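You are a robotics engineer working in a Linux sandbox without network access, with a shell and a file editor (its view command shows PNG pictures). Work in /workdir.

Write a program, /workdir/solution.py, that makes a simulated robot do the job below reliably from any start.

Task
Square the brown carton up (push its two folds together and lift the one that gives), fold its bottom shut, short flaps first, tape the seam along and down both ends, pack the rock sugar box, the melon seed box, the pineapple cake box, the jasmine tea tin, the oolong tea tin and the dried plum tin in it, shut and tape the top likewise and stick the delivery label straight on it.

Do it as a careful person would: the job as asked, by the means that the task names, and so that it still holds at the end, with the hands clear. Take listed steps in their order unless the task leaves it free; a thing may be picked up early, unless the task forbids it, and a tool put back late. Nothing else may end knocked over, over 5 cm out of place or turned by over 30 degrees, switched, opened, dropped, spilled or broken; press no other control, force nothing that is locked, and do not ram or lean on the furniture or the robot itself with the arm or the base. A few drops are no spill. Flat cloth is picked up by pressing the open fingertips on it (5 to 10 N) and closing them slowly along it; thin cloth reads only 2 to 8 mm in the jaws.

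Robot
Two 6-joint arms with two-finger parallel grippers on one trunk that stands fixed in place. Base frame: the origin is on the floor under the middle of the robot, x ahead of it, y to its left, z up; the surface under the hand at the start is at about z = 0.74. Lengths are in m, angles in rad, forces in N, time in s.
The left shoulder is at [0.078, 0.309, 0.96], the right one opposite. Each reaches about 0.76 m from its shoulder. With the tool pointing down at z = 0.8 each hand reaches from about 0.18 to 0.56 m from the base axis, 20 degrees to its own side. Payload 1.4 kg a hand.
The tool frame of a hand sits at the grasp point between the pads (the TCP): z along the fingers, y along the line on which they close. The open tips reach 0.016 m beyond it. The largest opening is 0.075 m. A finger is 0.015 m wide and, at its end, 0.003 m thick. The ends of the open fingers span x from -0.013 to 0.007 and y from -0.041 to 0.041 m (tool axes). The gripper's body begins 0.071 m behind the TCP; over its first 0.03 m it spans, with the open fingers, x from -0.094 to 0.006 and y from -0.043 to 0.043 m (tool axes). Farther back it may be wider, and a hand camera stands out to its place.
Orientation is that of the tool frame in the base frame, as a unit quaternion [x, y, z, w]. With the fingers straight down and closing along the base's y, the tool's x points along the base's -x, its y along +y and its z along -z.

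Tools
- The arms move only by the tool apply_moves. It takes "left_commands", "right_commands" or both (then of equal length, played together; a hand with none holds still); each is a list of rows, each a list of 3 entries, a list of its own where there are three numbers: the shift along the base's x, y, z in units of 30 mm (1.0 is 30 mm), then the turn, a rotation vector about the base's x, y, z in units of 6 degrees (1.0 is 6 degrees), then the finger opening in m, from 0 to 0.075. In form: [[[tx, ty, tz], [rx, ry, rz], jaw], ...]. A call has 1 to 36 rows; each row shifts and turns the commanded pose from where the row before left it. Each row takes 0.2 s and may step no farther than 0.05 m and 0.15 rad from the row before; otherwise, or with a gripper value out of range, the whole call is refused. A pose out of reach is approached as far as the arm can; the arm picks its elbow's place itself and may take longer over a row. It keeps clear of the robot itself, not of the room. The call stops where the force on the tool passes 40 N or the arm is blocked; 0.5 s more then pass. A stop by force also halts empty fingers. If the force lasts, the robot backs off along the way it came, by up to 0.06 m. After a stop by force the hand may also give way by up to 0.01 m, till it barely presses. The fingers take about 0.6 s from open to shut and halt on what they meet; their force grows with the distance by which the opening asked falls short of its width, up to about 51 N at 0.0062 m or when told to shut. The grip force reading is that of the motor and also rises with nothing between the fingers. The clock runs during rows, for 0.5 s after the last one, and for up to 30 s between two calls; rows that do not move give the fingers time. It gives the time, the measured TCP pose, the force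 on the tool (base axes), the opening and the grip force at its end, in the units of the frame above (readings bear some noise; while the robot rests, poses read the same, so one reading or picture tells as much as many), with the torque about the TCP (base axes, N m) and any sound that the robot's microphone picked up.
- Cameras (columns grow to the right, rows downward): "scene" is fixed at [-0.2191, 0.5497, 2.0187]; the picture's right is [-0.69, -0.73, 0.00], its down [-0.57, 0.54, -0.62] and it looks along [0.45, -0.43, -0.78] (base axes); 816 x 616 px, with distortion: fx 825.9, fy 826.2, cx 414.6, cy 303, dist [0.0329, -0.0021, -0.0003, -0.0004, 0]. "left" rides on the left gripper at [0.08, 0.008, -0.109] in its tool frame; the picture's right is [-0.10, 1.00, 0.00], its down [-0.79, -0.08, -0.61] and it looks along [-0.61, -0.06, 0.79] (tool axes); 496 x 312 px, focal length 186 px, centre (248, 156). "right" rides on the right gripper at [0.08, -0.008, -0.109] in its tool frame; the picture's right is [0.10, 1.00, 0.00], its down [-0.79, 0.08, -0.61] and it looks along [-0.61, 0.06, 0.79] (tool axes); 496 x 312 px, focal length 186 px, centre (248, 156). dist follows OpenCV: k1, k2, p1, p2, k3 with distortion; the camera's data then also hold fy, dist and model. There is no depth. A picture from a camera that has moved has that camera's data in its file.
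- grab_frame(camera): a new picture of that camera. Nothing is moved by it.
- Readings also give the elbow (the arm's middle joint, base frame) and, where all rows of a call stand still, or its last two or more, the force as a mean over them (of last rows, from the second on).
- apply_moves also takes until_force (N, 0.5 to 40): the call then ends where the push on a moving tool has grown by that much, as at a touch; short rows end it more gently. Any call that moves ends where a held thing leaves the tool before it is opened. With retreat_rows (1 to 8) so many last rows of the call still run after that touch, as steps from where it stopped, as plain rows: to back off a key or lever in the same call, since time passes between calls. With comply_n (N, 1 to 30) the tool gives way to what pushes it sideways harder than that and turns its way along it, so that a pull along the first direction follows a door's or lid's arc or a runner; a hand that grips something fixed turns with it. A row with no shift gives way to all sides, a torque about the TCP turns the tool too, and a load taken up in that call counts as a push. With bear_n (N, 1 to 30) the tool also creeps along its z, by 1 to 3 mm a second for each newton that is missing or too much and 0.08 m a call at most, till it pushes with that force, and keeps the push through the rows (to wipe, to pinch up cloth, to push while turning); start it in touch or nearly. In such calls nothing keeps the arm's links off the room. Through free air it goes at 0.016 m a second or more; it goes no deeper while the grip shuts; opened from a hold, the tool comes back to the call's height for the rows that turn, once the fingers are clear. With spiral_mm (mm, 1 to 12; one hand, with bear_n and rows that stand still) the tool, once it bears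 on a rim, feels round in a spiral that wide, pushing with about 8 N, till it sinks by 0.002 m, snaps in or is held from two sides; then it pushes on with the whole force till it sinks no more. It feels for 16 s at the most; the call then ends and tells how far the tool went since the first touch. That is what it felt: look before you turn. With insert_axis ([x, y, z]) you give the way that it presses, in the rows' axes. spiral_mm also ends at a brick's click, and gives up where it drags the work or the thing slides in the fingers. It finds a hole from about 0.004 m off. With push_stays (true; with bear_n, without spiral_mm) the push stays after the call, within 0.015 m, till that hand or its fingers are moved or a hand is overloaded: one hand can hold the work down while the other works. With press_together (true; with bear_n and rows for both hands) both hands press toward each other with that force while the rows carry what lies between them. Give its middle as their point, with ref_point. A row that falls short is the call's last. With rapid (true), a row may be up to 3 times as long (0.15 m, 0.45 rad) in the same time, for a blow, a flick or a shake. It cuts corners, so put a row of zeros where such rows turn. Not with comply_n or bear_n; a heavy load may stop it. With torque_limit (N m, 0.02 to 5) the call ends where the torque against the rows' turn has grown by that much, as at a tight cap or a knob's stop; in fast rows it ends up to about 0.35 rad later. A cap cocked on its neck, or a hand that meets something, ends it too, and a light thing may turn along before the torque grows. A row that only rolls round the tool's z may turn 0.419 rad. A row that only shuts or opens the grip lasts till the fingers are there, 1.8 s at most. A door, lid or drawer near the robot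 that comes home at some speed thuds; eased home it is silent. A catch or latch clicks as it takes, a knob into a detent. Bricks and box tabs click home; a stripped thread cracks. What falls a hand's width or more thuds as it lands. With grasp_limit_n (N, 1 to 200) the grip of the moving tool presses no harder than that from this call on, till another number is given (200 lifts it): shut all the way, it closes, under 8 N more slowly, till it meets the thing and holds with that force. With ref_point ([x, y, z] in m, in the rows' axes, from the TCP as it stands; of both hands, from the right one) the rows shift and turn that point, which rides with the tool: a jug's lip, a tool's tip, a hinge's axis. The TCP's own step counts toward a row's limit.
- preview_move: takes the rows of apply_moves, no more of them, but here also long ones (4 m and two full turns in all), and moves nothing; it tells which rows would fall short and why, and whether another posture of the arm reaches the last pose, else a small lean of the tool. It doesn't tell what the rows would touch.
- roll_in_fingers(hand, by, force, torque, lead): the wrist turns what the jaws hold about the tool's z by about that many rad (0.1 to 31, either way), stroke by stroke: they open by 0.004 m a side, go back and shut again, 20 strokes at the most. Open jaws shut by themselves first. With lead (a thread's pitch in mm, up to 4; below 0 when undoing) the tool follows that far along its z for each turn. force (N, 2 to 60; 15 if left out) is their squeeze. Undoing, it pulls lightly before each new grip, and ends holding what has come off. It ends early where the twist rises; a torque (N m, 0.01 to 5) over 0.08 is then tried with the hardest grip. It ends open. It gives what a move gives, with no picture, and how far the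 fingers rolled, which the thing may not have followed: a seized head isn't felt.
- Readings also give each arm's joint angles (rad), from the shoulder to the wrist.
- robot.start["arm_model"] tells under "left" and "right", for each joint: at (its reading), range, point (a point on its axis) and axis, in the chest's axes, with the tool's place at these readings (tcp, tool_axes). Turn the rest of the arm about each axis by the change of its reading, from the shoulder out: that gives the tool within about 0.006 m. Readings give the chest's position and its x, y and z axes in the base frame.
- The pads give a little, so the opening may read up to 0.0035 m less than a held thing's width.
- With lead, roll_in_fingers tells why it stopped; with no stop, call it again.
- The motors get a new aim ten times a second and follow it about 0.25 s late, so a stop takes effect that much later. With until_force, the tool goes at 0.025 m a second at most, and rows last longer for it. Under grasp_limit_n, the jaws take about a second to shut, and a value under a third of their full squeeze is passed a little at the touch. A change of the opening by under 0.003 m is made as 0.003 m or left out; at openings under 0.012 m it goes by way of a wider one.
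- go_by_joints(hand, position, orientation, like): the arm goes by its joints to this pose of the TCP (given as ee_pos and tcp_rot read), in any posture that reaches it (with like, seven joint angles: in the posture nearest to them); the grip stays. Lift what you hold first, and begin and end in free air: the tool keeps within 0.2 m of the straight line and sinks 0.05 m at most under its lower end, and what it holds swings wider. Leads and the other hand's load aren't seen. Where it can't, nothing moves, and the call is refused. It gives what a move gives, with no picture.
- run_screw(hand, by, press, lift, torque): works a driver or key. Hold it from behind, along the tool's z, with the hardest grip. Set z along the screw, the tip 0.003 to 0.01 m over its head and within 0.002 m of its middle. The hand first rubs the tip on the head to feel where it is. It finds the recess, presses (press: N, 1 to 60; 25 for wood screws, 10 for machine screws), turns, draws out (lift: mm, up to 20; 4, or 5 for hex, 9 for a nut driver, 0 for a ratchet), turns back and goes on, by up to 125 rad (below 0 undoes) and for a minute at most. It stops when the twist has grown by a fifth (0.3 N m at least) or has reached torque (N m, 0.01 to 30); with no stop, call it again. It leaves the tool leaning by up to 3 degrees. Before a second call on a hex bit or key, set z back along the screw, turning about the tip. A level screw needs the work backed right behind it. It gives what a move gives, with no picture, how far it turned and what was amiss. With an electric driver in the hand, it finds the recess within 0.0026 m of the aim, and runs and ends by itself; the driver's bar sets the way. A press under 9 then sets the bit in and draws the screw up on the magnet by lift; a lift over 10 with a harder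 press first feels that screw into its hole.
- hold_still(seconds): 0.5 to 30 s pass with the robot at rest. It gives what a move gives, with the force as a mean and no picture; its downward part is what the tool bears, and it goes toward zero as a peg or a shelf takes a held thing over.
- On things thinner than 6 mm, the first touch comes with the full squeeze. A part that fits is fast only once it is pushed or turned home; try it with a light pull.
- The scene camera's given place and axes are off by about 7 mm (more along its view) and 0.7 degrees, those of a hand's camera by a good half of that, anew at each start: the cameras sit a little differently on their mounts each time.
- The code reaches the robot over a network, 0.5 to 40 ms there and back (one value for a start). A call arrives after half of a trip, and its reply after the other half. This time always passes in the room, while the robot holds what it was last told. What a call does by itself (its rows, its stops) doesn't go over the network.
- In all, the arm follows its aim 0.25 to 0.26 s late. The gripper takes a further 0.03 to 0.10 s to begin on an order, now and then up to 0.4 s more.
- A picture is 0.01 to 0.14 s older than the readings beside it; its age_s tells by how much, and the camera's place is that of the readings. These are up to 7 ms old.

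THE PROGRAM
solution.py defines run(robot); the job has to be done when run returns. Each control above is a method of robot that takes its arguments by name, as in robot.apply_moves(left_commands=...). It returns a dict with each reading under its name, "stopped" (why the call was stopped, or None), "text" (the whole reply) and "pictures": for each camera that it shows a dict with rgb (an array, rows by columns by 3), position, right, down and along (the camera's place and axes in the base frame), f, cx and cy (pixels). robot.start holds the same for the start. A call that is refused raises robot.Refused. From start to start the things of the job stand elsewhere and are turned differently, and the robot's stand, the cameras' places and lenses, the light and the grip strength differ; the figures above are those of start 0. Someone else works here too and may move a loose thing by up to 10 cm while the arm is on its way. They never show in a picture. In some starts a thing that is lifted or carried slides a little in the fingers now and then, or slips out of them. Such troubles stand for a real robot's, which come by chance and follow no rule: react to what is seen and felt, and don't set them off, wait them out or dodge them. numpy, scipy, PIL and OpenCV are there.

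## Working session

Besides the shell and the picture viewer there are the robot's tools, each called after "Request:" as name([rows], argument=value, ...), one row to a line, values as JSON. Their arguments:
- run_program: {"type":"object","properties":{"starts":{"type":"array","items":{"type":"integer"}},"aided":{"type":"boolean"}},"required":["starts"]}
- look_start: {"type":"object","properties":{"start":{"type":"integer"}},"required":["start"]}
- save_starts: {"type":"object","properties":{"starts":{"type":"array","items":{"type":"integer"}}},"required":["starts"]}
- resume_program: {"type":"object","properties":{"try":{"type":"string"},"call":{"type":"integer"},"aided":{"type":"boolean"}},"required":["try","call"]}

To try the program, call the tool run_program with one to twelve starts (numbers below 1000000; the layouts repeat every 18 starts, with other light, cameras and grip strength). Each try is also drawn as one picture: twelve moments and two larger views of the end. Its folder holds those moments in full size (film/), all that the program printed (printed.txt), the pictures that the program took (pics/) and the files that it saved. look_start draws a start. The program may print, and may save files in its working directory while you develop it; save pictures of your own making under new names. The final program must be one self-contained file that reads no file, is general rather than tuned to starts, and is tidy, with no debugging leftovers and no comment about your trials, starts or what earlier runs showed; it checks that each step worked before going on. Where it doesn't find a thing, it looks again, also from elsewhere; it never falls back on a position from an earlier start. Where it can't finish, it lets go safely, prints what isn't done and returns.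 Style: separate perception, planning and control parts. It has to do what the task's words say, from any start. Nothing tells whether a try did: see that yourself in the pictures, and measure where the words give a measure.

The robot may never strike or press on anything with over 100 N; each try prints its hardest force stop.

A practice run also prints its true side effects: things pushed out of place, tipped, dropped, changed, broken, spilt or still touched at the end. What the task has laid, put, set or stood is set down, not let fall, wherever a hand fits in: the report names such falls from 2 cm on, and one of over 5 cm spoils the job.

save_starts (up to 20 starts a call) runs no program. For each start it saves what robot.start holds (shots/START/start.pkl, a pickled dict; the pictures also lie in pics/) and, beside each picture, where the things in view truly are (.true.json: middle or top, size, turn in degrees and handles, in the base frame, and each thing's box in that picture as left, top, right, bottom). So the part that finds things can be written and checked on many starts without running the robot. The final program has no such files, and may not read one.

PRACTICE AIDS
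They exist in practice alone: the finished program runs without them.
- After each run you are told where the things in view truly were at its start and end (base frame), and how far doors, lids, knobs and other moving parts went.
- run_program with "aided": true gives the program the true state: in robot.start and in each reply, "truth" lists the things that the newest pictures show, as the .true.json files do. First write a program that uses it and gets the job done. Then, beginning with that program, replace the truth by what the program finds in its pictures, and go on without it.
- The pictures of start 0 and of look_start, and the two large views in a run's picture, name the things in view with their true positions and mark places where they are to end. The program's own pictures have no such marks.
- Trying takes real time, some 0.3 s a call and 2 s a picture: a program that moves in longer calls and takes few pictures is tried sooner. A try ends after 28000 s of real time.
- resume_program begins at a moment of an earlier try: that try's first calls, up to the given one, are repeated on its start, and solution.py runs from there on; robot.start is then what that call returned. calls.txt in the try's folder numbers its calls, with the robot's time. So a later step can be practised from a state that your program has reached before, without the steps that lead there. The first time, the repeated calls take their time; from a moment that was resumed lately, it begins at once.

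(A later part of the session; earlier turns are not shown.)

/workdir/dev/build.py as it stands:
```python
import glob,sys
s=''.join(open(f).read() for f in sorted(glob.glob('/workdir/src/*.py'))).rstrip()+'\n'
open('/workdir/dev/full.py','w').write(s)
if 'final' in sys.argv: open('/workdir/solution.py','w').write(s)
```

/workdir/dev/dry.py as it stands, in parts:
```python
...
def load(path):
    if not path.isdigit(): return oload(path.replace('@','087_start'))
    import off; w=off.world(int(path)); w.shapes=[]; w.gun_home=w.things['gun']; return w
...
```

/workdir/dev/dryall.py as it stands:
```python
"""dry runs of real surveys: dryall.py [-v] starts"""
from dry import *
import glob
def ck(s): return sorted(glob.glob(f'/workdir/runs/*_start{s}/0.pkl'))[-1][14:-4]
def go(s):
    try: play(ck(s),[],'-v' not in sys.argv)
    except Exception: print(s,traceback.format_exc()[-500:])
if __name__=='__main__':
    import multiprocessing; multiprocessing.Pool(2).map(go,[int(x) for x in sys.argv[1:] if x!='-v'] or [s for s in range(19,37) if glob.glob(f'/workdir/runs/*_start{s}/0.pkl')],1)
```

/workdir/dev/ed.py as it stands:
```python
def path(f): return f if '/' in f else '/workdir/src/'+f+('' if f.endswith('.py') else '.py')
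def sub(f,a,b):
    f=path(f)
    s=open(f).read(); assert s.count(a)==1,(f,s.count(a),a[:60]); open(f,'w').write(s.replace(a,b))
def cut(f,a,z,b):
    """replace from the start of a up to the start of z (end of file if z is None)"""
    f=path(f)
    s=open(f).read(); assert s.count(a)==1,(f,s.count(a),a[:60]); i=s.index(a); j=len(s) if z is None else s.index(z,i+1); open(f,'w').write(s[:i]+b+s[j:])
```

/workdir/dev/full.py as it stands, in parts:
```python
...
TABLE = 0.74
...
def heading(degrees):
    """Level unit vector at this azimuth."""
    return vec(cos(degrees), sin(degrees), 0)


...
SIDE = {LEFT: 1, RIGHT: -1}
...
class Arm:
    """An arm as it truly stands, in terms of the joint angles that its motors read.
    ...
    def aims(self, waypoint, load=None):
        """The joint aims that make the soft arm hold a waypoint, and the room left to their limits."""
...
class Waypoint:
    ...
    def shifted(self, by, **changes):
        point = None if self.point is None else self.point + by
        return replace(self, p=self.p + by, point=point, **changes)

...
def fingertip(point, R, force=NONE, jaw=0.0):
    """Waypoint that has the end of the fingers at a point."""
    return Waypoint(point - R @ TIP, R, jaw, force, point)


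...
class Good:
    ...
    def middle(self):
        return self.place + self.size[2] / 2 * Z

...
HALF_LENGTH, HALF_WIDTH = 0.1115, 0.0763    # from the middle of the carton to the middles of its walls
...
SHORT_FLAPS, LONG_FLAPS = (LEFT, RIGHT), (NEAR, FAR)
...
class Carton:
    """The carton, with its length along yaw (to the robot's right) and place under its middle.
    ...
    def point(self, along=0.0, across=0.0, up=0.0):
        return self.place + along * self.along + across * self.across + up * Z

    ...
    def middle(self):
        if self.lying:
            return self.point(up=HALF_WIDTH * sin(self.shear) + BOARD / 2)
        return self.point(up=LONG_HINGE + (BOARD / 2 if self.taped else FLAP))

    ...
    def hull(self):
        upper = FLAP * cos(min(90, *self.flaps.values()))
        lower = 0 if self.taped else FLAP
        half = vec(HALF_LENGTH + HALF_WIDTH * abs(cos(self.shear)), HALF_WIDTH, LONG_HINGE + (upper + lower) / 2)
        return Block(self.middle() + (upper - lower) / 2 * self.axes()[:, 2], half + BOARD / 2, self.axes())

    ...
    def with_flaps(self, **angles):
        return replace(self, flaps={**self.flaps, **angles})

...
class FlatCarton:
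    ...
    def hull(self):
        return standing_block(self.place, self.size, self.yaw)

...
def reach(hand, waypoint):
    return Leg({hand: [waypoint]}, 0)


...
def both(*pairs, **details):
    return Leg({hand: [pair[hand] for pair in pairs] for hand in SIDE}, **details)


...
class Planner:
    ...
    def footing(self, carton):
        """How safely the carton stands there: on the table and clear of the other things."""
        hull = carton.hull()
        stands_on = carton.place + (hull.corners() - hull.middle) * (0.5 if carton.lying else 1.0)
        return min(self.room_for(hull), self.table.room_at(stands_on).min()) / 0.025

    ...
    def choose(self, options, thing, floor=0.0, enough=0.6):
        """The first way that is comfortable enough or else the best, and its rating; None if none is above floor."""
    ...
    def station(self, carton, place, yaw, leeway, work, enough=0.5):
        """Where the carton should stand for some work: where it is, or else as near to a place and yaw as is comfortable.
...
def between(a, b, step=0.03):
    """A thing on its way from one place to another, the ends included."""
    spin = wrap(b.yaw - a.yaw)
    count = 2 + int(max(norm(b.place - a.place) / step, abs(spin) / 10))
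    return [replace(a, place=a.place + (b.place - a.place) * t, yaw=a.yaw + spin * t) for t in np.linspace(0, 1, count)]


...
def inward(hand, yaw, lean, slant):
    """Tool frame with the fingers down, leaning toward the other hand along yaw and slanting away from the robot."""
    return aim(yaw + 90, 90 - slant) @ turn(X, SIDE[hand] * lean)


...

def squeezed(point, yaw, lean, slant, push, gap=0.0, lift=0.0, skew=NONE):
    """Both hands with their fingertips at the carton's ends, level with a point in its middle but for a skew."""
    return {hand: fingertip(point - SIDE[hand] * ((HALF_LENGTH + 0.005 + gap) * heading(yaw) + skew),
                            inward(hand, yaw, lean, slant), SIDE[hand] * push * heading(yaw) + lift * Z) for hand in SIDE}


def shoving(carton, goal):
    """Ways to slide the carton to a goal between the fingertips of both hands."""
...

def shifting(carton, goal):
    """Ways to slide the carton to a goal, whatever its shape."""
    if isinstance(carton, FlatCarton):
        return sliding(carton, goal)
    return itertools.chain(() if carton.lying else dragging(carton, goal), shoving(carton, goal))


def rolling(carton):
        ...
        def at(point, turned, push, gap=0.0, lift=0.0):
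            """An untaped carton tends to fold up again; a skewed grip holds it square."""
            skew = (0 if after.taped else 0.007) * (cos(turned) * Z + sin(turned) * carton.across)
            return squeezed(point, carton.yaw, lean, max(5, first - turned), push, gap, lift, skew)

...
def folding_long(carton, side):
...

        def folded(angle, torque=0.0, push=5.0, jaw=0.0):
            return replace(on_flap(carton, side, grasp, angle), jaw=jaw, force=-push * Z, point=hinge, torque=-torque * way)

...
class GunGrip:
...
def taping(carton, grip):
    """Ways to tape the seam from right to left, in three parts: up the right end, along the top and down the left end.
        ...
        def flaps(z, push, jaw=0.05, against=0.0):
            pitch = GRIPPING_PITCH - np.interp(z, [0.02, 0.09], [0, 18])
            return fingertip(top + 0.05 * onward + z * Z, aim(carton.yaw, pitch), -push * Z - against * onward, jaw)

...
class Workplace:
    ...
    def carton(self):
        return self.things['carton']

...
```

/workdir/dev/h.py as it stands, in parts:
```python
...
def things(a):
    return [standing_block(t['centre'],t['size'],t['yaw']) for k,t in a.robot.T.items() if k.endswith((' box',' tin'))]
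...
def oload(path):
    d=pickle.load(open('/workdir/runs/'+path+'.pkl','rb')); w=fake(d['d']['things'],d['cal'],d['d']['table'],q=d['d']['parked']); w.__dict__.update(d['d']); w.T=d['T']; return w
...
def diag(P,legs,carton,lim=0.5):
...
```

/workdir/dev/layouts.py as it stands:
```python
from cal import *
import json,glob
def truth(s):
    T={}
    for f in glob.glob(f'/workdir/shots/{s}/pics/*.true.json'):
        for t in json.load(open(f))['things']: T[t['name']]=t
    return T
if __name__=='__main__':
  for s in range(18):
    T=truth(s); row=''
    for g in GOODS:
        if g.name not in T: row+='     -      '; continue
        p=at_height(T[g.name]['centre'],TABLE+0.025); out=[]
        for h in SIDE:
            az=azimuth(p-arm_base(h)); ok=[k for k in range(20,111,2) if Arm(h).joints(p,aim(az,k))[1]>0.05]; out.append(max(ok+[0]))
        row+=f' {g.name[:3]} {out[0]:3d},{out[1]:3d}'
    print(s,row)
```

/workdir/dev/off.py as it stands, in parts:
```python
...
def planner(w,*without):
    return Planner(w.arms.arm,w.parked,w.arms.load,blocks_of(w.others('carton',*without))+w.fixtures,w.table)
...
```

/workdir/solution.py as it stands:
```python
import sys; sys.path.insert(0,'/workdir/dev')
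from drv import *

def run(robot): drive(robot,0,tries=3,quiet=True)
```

```bash
cd /workdir/dev; export OMP_NUM_THREADS=1; cat > t7.py <<'E'
from dry import *
from dryall import ck
for s,(x,y,yaw) in {21:(.44,-.22,-55),25:(.36,-.18,-88),22:(.45,-.22,-55),30:(.47,-.27,-39)}.items():
    w=oload(ck(s)); c=Carton(vec(x,y,TABLE),yaw).with_flaps(left=88,right=88,near=42,far=42); w.things['carton']=c
    P=w.planner('carton','gun'); P.loads={LEFT:None,RIGHT:TAPING_GRIP.load()}; t0=time.time()
    st=P.station(c,TAPING_PLACE,-46,18,lambda c:[(taping(c,TAPING_GRIP),c)],0.45); print(s,st.place,st.yaw,round(P.choose(taping(st,TAPING_GRIP),st)[1],2),round(P.footing(st),2),round(time.time()-t0))
    P=w.planner(); o=list(shoving(c,st)); b=P.choose(o,c,-3); print([i for i,x in enumerate(o) if x is b[0]],b[1]); diag(P,b[0],c,0.2)
E
timeout 300 python3 t7.py; cat off.py | tail -22
```

```text
21 [ 0.39  -0.225  0.74 ] -46.0 0.47 0.69 4
[5] -0.29324057179091156
 leg 3 swept 0.002
 leg 4 leftc -0.29 #0 block 36 [0.   0.   0.45] ball 32/44
25 [ 0.435 -0.18   0.74 ] -37.0 0.29 0.58 34
[5] -0.5219749822751034
 leg 4 rightq -0.52 #1 q [ -8.  64.  21.  97.  46. -67.] aim [ -8.  64.  21.  97.  46. -67.]
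22 [ 0.45  -0.225  0.74 ] -46.0 0.14 0.14 26
[5] -0.08170226230356607
 leg 3 swept 0.003
 leg 4 rightq -0.08 #1 q [-16.  59.  30.  89.  45. -67.] aim [-16.  59.  30.  89.  45. -67.]
30 [ 0.465 -0.105  0.74 ] -41.5 0.37 0.38 45
[5] -2.420309641825199
 leg 0 leftq -1.17 #0 q [ 66.  70.  13.  96. 133. 107.] aim [ 66.  70.  13.  96. 133. 107.]
 leg 1 rightq -2.42 #0 q [-17.  70.  14. 108.  45. -79.] aim [-17.  70.  14. 108.  45. -79.]
 leg 1 rightc -0.65 #0 block 7 [ 0.44 -0.31  0.94] ball 10/44
 leg 2 leftq -1.32 #1 q [ 65.  76.  13.  89. 133. 105.] aim [ 65.  75.  12.  84. 134. 106.]
 leg 2 rightq -1.61 #0 q [-17.  74.  14. 103.  45. -78.] aim [-17.  74.  14. 103.  45. -78.]
 leg 2 rightc -0.19 #1 block 7 [ 0.44 -0.31  0.94] ball 27/44
 leg 3 leftq -1.32 #0 q [ 65.  76.  13.  89. 133. 105.] aim [ 65.  75.  12.  84. 134. 106.]
 leg 3 rightq -1.19 #0 q [-16.  74.  14. 103.  45. -77.] aim [-15.  74.  15. 108.  44. -77.]
 leg 4 rightq -0.48 #1 q [ -1.  68.  14.  92.  45. -52.] aim [ -1.  68.  14.  92.  45. -52.]
def world(s):
    f=f'/tmp/world{s}.pkl'
    if not os.path.exists(f): pickle.dump(make(s),open(f,'wb'))
    k,t=pickle.load(open(f,'rb')); return fake(k,None,t)
def planner(w,*without):
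    return Planner(w.arms.arm,w.parked,w.arms.load,blocks_of(w.others('carton',*without))+w.fixtures,w.table)
def plot(w,extra=(),label=''):
    res=0.004; im=np.zeros((190,300,3),np.uint8)
    def px(p): return (int(150-(p[1]+0.15)/res),int(100-(p[0]-0.5)/res))
    for i,j in zip(*np.nonzero(w.table.top)):
        p=w.table.LOW+0.01*vec(i,j); cv2.circle(im,px(p),2,(70,70,70),-1)
    def d(b,c): cv2.polylines(im,[cv2.convexHull(np.array([px(p) for p in b.rim()]))],True,c,1)
    for b in w.fixtures: d(b,(0,0,200))
    for b in blocks_of(w.others('carton')): d(b,(0,255,255))
    if 'carton' in w.things: d(w.things['carton'].hull(),(150,150,150))
    for b,c in zip(extra,[(0,255,0),(255,128,0),(255,0,255),(255,255,255),(0,128,255)]*5):
        if b is not None: d(b,c)
    for h in SIDE: cv2.circle(im,px(arm_base(h)+0.1*X),3,(255,255,255))
    cv2.putText(im,label,(2,12),0,0.4,(255,255,255),1); return im
if __name__=='__main__':
    import viz
    viz.sheet([plot(world(s),label=str(s)) for s in range(18)],5)
```

```bash
cd /workdir/dev; export OMP_NUM_THREADS=1; python3 - <<'E'
from ed import *
cut('f1_carton','def squeezed(','def shifting(','''def at_end(hand, point, yaw, lean, slant, push=0.0, gap=0.0, lift=0.0):
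    """A hand with its fingertips at its end of the carton, in line with a point in the carton's middle."""
    return fingertip(point - SIDE[hand] * (HALF_LENGTH + 0.005 + gap) * heading(yaw), inward(hand, yaw, lean, slant),
                     SIDE[hand] * push * heading(yaw) + lift * Z)


def shoving(carton, goal):
    """Ways to slide the carton to a goal between the fingertips of both hands."""
    way, height = between(carton, goal), carton.middle()[2] - TABLE + 0.01
    push = 7 if carton.taped and not carton.lying else 4.5
    leans = (35, 22) if carton.lying or min(carton.flaps[side] for side in SHORT_FLAPS) < 30 else (30, 20, 12)

    def handiest(hand, arm):
        def room(stance):
            return min(0.25, *(arm.aims(at_end(hand, c.point(up=height), c.yaw, *stance, push))[1] for c in (carton, goal)))

        return sorted(itertools.product(leans, (20, 0, 35, 50)), key=room, reverse=True)[:4]

    for stances in itertools.product(*(handiest(hand, Arm(hand)) for hand in SIDE)):
        def at(c, share, gap=0.0, back=0.0):
            pair = {hand: at_end(hand, c.point(up=height), c.yaw, *stance, share * push, gap) for hand, stance in zip(SIDE, stances)}
            return {hand: w.shifted(-back * w.R[:, 2]) for hand, w in pair.items()}

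        yield [*(reach(hand, at(carton, 0, 0.016, 0.05)[hand]) for hand in SIDE),
               both(at(carton, 0, 0.014), at(carton, 1), rows=3),
               both(*(at(c, 1) for c in way), at(goal, 1), rows=2, level=True, after=goal, swept=[c.hull() for c in way[1:]]),
               both(at(goal, 0, 0.014), at(goal, 0, 0.016, 0.05), rows=2)]


''')
sub('f1_carton','''            return squeezed(point, carton.yaw, lean, max(5, first - turned), push, gap, lift, skew)''','''            return {hand: at_end(hand, point - SIDE[hand] * skew, carton.yaw, lean, max(5, first - turned), push, gap, lift)
                    for hand in SIDE}''')
sub('f2_flaps','''        def folded(angle, torque=0.0, push=5.0, jaw=0.0):''','''        def folded(angle, torque=0.0, push=3.0 if carton.taped else 5.0, jaw=0.0):''')
E
grep -n squeezed ../src/*; python3 build.py; timeout 300 python3 t7.py; cat ../src/f5_goods.py
```

```text
21 [ 0.39  -0.225  0.74 ] -46.0 0.47 0.69 4
[0] 0.09718001895785353
 leg 2 rightc 0.17 #1 block 7 [ 0.4  -0.25  0.94] ball 27/44
 leg 3 swept 0.002
25 [ 0.435 -0.18   0.74 ] -37.0 0.29 0.58 34
[0] 0.41646237064847624
22 [ 0.45  -0.225  0.74 ] -46.0 0.14 0.14 25
[0] 0.17330111282600758
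 leg 3 swept 0.003
30 [ 0.465 -0.105  0.74 ] -41.5 0.37 0.38 44
[0] -0.5424780148412272
 leg 1 rightq -0.54 #0 q [-23.  70.  14.  97.  38. -78.] aim [-23.  70.  14.  97.  38. -78.]
 leg 2 rightc 0.08 #1 block 7 [ 0.44 -0.31  0.94] ball 30/44
# ======================================================================================
# Planning: the goods
# ======================================================================================

FLOOR = TABLE + 2 * BOARD + 0.001           # of the taped carton
GOOD_WEIGHT = 0.6
PADS = vec(-0.003, 0, 0.006)                # where the fingers hold a good, in the tool frame


@dataclass
class Slot:
    """A place in the carton, the pitch at which a hand fits there, and the earlier slot that it stands on.

    The kinds tell, best first, whether tins (True) or boxes (False) are to go there.
    """
    along: float
    side: int
    pitch: float
    kinds: tuple
    below: int = None


# The left end stays empty, so that its flap can be bent in far enough to stay down.
SLOTS = [*(Slot(0.072, side, 42, ({True},)) for side in (1, -1)),
         *(Slot(0.01, side, 83, ({False}, {True})) for side in (1, -1)),
         *(Slot(0.072, side, 42, ({True, False},), below) for below, side in enumerate((1, -1)))]


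@dataclass
class Carry:
    """How one hand takes a good, sets it down and leaves it, and how the good then stands."""
    hand: str
    good: Good
    taking: list
    setting: list
    leaving: list
    result: Good
    packs: bool = False


def width_across(good, grasp):
    return good.size[int(abs(grasp.R[:, 1] @ heading(good.yaw)) < 0.7)]


def grasps(good, pitches, either_side=False):
    """Ways to take a good by its upper half, each a waypoint above it and one at it."""
    turns = range(0, 360, 20) if good.is_round else (90, 270, 0, 180) if either_side else (90, 270)
    for spin, pitch in itertools.product(turns, pitches):
        R = aim(good.yaw + spin, pitch)
        grasp = Waypoint(good.place + (good.size[2] - 0.011) * Z - R @ PADS, R)
        grasp.jaw = min(OPEN, width_across(good, grasp) + 0.02)
        yield [grasp.shifted(0.06 * Z), grasp]


def held(good, grasp):
    """A good as the load of the hand that has taken it."""
    solid = good.solids()[0].moved(grasp.R.T, -grasp.R.T @ grasp.p)
    corners = solid.middle + solid.shape.corners[::1 + 2 * good.is_round] @ solid.axes.T
    return Load(GOOD_WEIGHT, solid.middle, np.vstack([np.column_stack([corners, 0 * corners[:, 0]]), [*solid.middle, 0.02]]))


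def lowered(load, R, point, level):
    """The waypoint with the pads over a point and the load's lowest corner at a level."""
    return Waypoint(at_height(point - R @ PADS, level - (load.balls[:-1, :3] @ R[2]).min()), R)


def into_carton(hand, good, taking, carton, slot, level, flip):
    """The hand is almost as wide as the carton: it goes in along the middle, then leans to one side."""
    load, jaw = held(good, taking[-1]), width_across(good, taking[-1]) + 0.006
    R = aim(carton.yaw + flip, slot.pitch)
    leaning = R @ turn(X, -15 * slot.side * cos(flip))
    down = [lowered(load, R, carton.point(slot.along), carton.top()[2] + FLAP + 0.025),
            lowered(load, R, carton.point(slot.along), level + 0.055),
            lowered(load, leaning, carton.point(slot.along, 0.028 * slot.side), level + 0.046),
            lowered(load, leaning, carton.point(slot.along, 0.032 * slot.side), level)]
    out = [down[3], down[3].shifted(0.03 * Z - 0.008 * slot.side * carton.across), down[1], down[0]]
    result = replace(good, place=at_height(carton.point(slot.along, 0.038 * slot.side), level), yaw=carton.yaw + 90)
    return Carry(hand, good, taking, down, [replace(w, jaw=jaw) for w in out], result, True)


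def entering(carton, slot, level):
    """Ways for a hand to get in and out of a slot, with a tin as a sample."""
    sample = replace(GOODS[3], place=carton.place)
    for hand, flip in itertools.product((RIGHT, LEFT), (0, 180) if slot.pitch > 80 else (0,)):
        carry = into_carton(hand, sample, next(grasps(sample, [slot.pitch])), carton, slot, level, flip)
        yield [reach(hand, waypoint) for waypoint in carry.leaving]


def onto_table(hand, good, taking, result):
    down = [replace(riding(w, good, result), jaw=0) for w in taking]
    return Carry(hand, good, taking, down, [replace(w, jaw=taking[0].jaw) for w in down[::-1]], result)


class PackingPlanner:
    """Finds the next move toward filling a slot. space(hand, *without) tells what is in a hand's way."""

    def __init__(self, space, carton, slot, level):
        self.space, self.carton, self.slot, self.level = space, carton, slot, level
        self.entries = []
        for legs in entering(carton, slot, level):
            hand, way = next(iter(legs[0].chains)), [w for leg in legs for (w,) in leg.chains.values()]
            if merit(space(hand, *NAMES[3:]), way, True) > 0:
                self.entries.append((hand, 180 * int(way[-1].R[:, 1] @ carton.across < 0)))

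    def direct(self, good):
        """The best way to put a good straight into the slot, and its score; None if there is none."""
        top, best = 0.1, None
        for hand, flip in self.entries:
            space = self.space(hand, good.name)
            for tilt in (0, 7, -7, -13):
                for taking in grasps(good, [self.slot.pitch + tilt]) if top < 0.5 - abs(tilt) / 80 else ():
                    score = min(0.5, merit(space, taking[::-1], True)) - abs(tilt) / 80
                    if score > top:
                        top, best = score, into_carton(hand, good, taking, self.carton, self.slot, self.level, flip)
        return best, top

    def by_way_of(self, good, spots):
        """A way to set a good down on one of the spots, from where it can go straight into the slot."""
        takings = [(hand, taking) for hand in SIDE for space in [self.space(hand, good.name)]
                   for taking in grasps(good, (85, 70, 58, 48, 40), True) if merit(space, taking[::-1], True) > 0.2]
        takings.sort(key=lambda option: width_across(good, option[1][1]))
        spaces = {hand: self.space(hand, good.name) for hand in SIDE}
        for spot, yaw in itertools.product(spots if takings else (), range(0, 360, 30)):
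            result = replace(good, place=spot, yaw=yaw)
            if any(merit(spaces[hand], taking[::-1], True) > 0.4 for hand, _ in self.entries
                   for taking in grasps(result, [self.slot.pitch])):
                for hand, taking in takings:
                    carry = onto_table(hand, good, taking, result)
                    if merit(spaces[hand], carry.leaving, True) > 0.4:
                        return carry
        return None
```

```bash
cd /workdir; ls; wc -l src/*
```

```text
dev
pics
runs
shots
solution.py
src
start0
v
   125 src/a_geometry.py
   191 src/b_arm.py
   266 src/c_things.py
   290 src/d_vision.py
   304 src/d_wfind.py
   196 src/e_travel.py
   143 src/f0_plan.py
   218 src/f1_carton.py
    97 src/f2_flaps.py
   125 src/f3_tape.py
   133 src/f5_goods.py
    68 src/f6_label.py
   201 src/g_control.py
   215 src/h_work.py
   130 src/i_setup.py
    98 src/j_pack.py
    92 src/k_job.py
  2892 total
```

```bash
cd /workdir; cat src/f5_goods.py
```

```text
# ======================================================================================
# Planning: the goods
# ======================================================================================

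FLOOR = TABLE + 2 * BOARD + 0.001           # of the taped carton
GOOD_WEIGHT = 0.6
PADS = vec(-0.003, 0, 0.006)                # where the fingers hold a good, in the tool frame


@dataclass
class Slot:
    """A place in the carton, the pitch at which a hand fits there, and the earlier slot that it stands on.

    The kinds tell, best first, whether tins (True) or boxes (False) are to go there.
    """
    along: float
    side: int
    pitch: float
    kinds: tuple
    below: int = None


# The left end stays empty, so that its flap can be bent in far enough to stay down.
SLOTS = [*(Slot(0.072, side, 42, ({True},)) for side in (1, -1)),
         *(Slot(0.01, side, 83, ({False}, {True})) for side in (1, -1)),
         *(Slot(0.072, side, 42, ({True, False},), below) for below, side in enumerate((1, -1)))]


@dataclass
class Carry:
    """How one hand takes a good, sets it down and leaves it, and how the good then stands."""
    hand: str
    good: Good
    taking: list
    setting: list
    leaving: list
    result: Good
    packs: bool = False


def width_across(good, grasp):
    return good.size[int(abs(grasp.R[:, 1] @ heading(good.yaw)) < 0.7)]


def grasps(good, pitches, either_side=False):
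    """Ways to take a good by its upper half, each a waypoint above it and one at it."""
    turns = range(0, 360, 20) if good.is_round else (90, 270, 0, 180) if either_side else (90, 270)
    for spin, pitch in itertools.product(turns, pitches):
        R = aim(good.yaw + spin, pitch)
        grasp = Waypoint(good.place + (good.size[2] - 0.011) * Z - R @ PADS, R)
        grasp.jaw = min(OPEN, width_across(good, grasp) + 0.02)
        yield [grasp.shifted(0.06 * Z), grasp]


def held(good, grasp):
    """A good as the load of the hand that has taken it."""
    solid = good.solids()[0].moved(grasp.R.T, -grasp.R.T @ grasp.p)
    corners = solid.middle + solid.shape.corners[::1 + 2 * good.is_round] @ solid.axes.T
    return Load(GOOD_WEIGHT, solid.middle, np.vstack([np.column_stack([corners, 0 * corners[:, 0]]), [*solid.middle, 0.02]]))


def lowered(load, R, point, level):
    """The waypoint with the pads over a point and the load's lowest corner at a level."""
    return Waypoint(at_height(point - R @ PADS, level - (load.balls[:-1, :3] @ R[2]).min()), R)


def into_carton(hand, good, taking, carton, slot, level, flip):
    """The hand is almost as wide as the carton: it goes in along the middle, then leans to one side."""
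    load, jaw = held(good, taking[-1]), width_across(good, taking[-1]) + 0.006
    R = aim(carton.yaw + flip, slot.pitch)
    leaning = R @ turn(X, -15 * slot.side * cos(flip))
    down = [lowered(load, R, carton.point(slot.along), carton.top()[2] + FLAP + 0.025),
            lowered(load, R, carton.point(slot.along), level + 0.055),
            lowered(load, leaning, carton.point(slot.along, 0.028 * slot.side), level + 0.046),
            lowered(load, leaning, carton.point(slot.along, 0.032 * slot.side), level)]
    out = [down[3], down[3].shifted(0.03 * Z - 0.008 * slot.side * carton.across), down[1], down[0]]
    result = replace(good, place=at_height(carton.point(slot.along, 0.038 * slot.side), level), yaw=carton.yaw + 90)
    return Carry(hand, good, taking, down, [replace(w, jaw=jaw) for w in out], result, True)


def entering(carton, slot, level):
    """Ways for a hand to get in and out of a slot, with a tin as a sample."""
    sample = replace(GOODS[3], place=carton.place)
    for hand, flip in itertools.product((RIGHT, LEFT), (0, 180) if slot.pitch > 80 else (0,)):
        carry = into_carton(hand, sample, next(grasps(sample, [slot.pitch])), carton, slot, level, flip)
        yield [reach(hand, waypoint) for waypoint in carry.leaving]


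def onto_table(hand, good, taking, result):
    down = [replace(riding(w, good, result), jaw=0) for w in taking]
    return Carry(hand, good, taking, down, [replace(w, jaw=taking[0].jaw) for w in down[::-1]], result)


class PackingPlanner:
    """Finds the next move toward filling a slot. space(hand, *without) tells what is in a hand's way."""

    def __init__(self, space, carton, slot, level):
        self.space, self.carton, self.slot, self.level = space, carton, slot, level
        self.entries = []
        for legs in entering(carton, slot, level):
            hand, way = next(iter(legs[0].chains)), [w for leg in legs for (w,) in leg.chains.values()]
            if merit(space(hand, *NAMES[3:]), way, True) > 0:
                self.entries.append((hand, 180 * int(way[-1].R[:, 1] @ carton.across < 0)))

    def direct(self, good):
        """The best way to put a good straight into the slot, and its score; None if there is none."""
        top, best = 0.1, None
        for hand, flip in self.entries:
            space = self.space(hand, good.name)
            for tilt in (0, 7, -7, -13):
                for taking in grasps(good, [self.slot.pitch + tilt]) if top < 0.5 - abs(tilt) / 80 else ():
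                    score = min(0.5, merit(space, taking[::-1], True)) - abs(tilt) / 80
                    if score > top:
                        top, best = score, into_carton(hand, good, taking, self.carton, self.slot, self.level, flip)
        return best, top

    def by_way_of(self, good, spots):
        """A way to set a good down on one of the spots, from where it can go straight into the slot."""
        takings = [(hand, taking) for hand in SIDE for space in [self.space(hand, good.name)]
                   for taking in grasps(good, (85, 70, 58, 48, 40), True) if merit(space, taking[::-1], True) > 0.2]
        takings.sort(key=lambda option: width_across(good, option[1][1]))
        spaces = {hand: self.space(hand, good.name) for hand in SIDE}
        for spot, yaw in itertools.product(spots if takings else (), range(0, 360, 30)):
            result = replace(good, place=spot, yaw=yaw)
            if any(merit(spaces[hand], taking[::-1], True) > 0.4 for hand, _ in self.entries
                   for taking in grasps(result, [self.slot.pitch])):
                for hand, taking in takings:
                    carry = onto_table(hand, good, taking, result)
                    if merit(spaces[hand], carry.leaving, True) > 0.4:
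                        return carry
        return None
```

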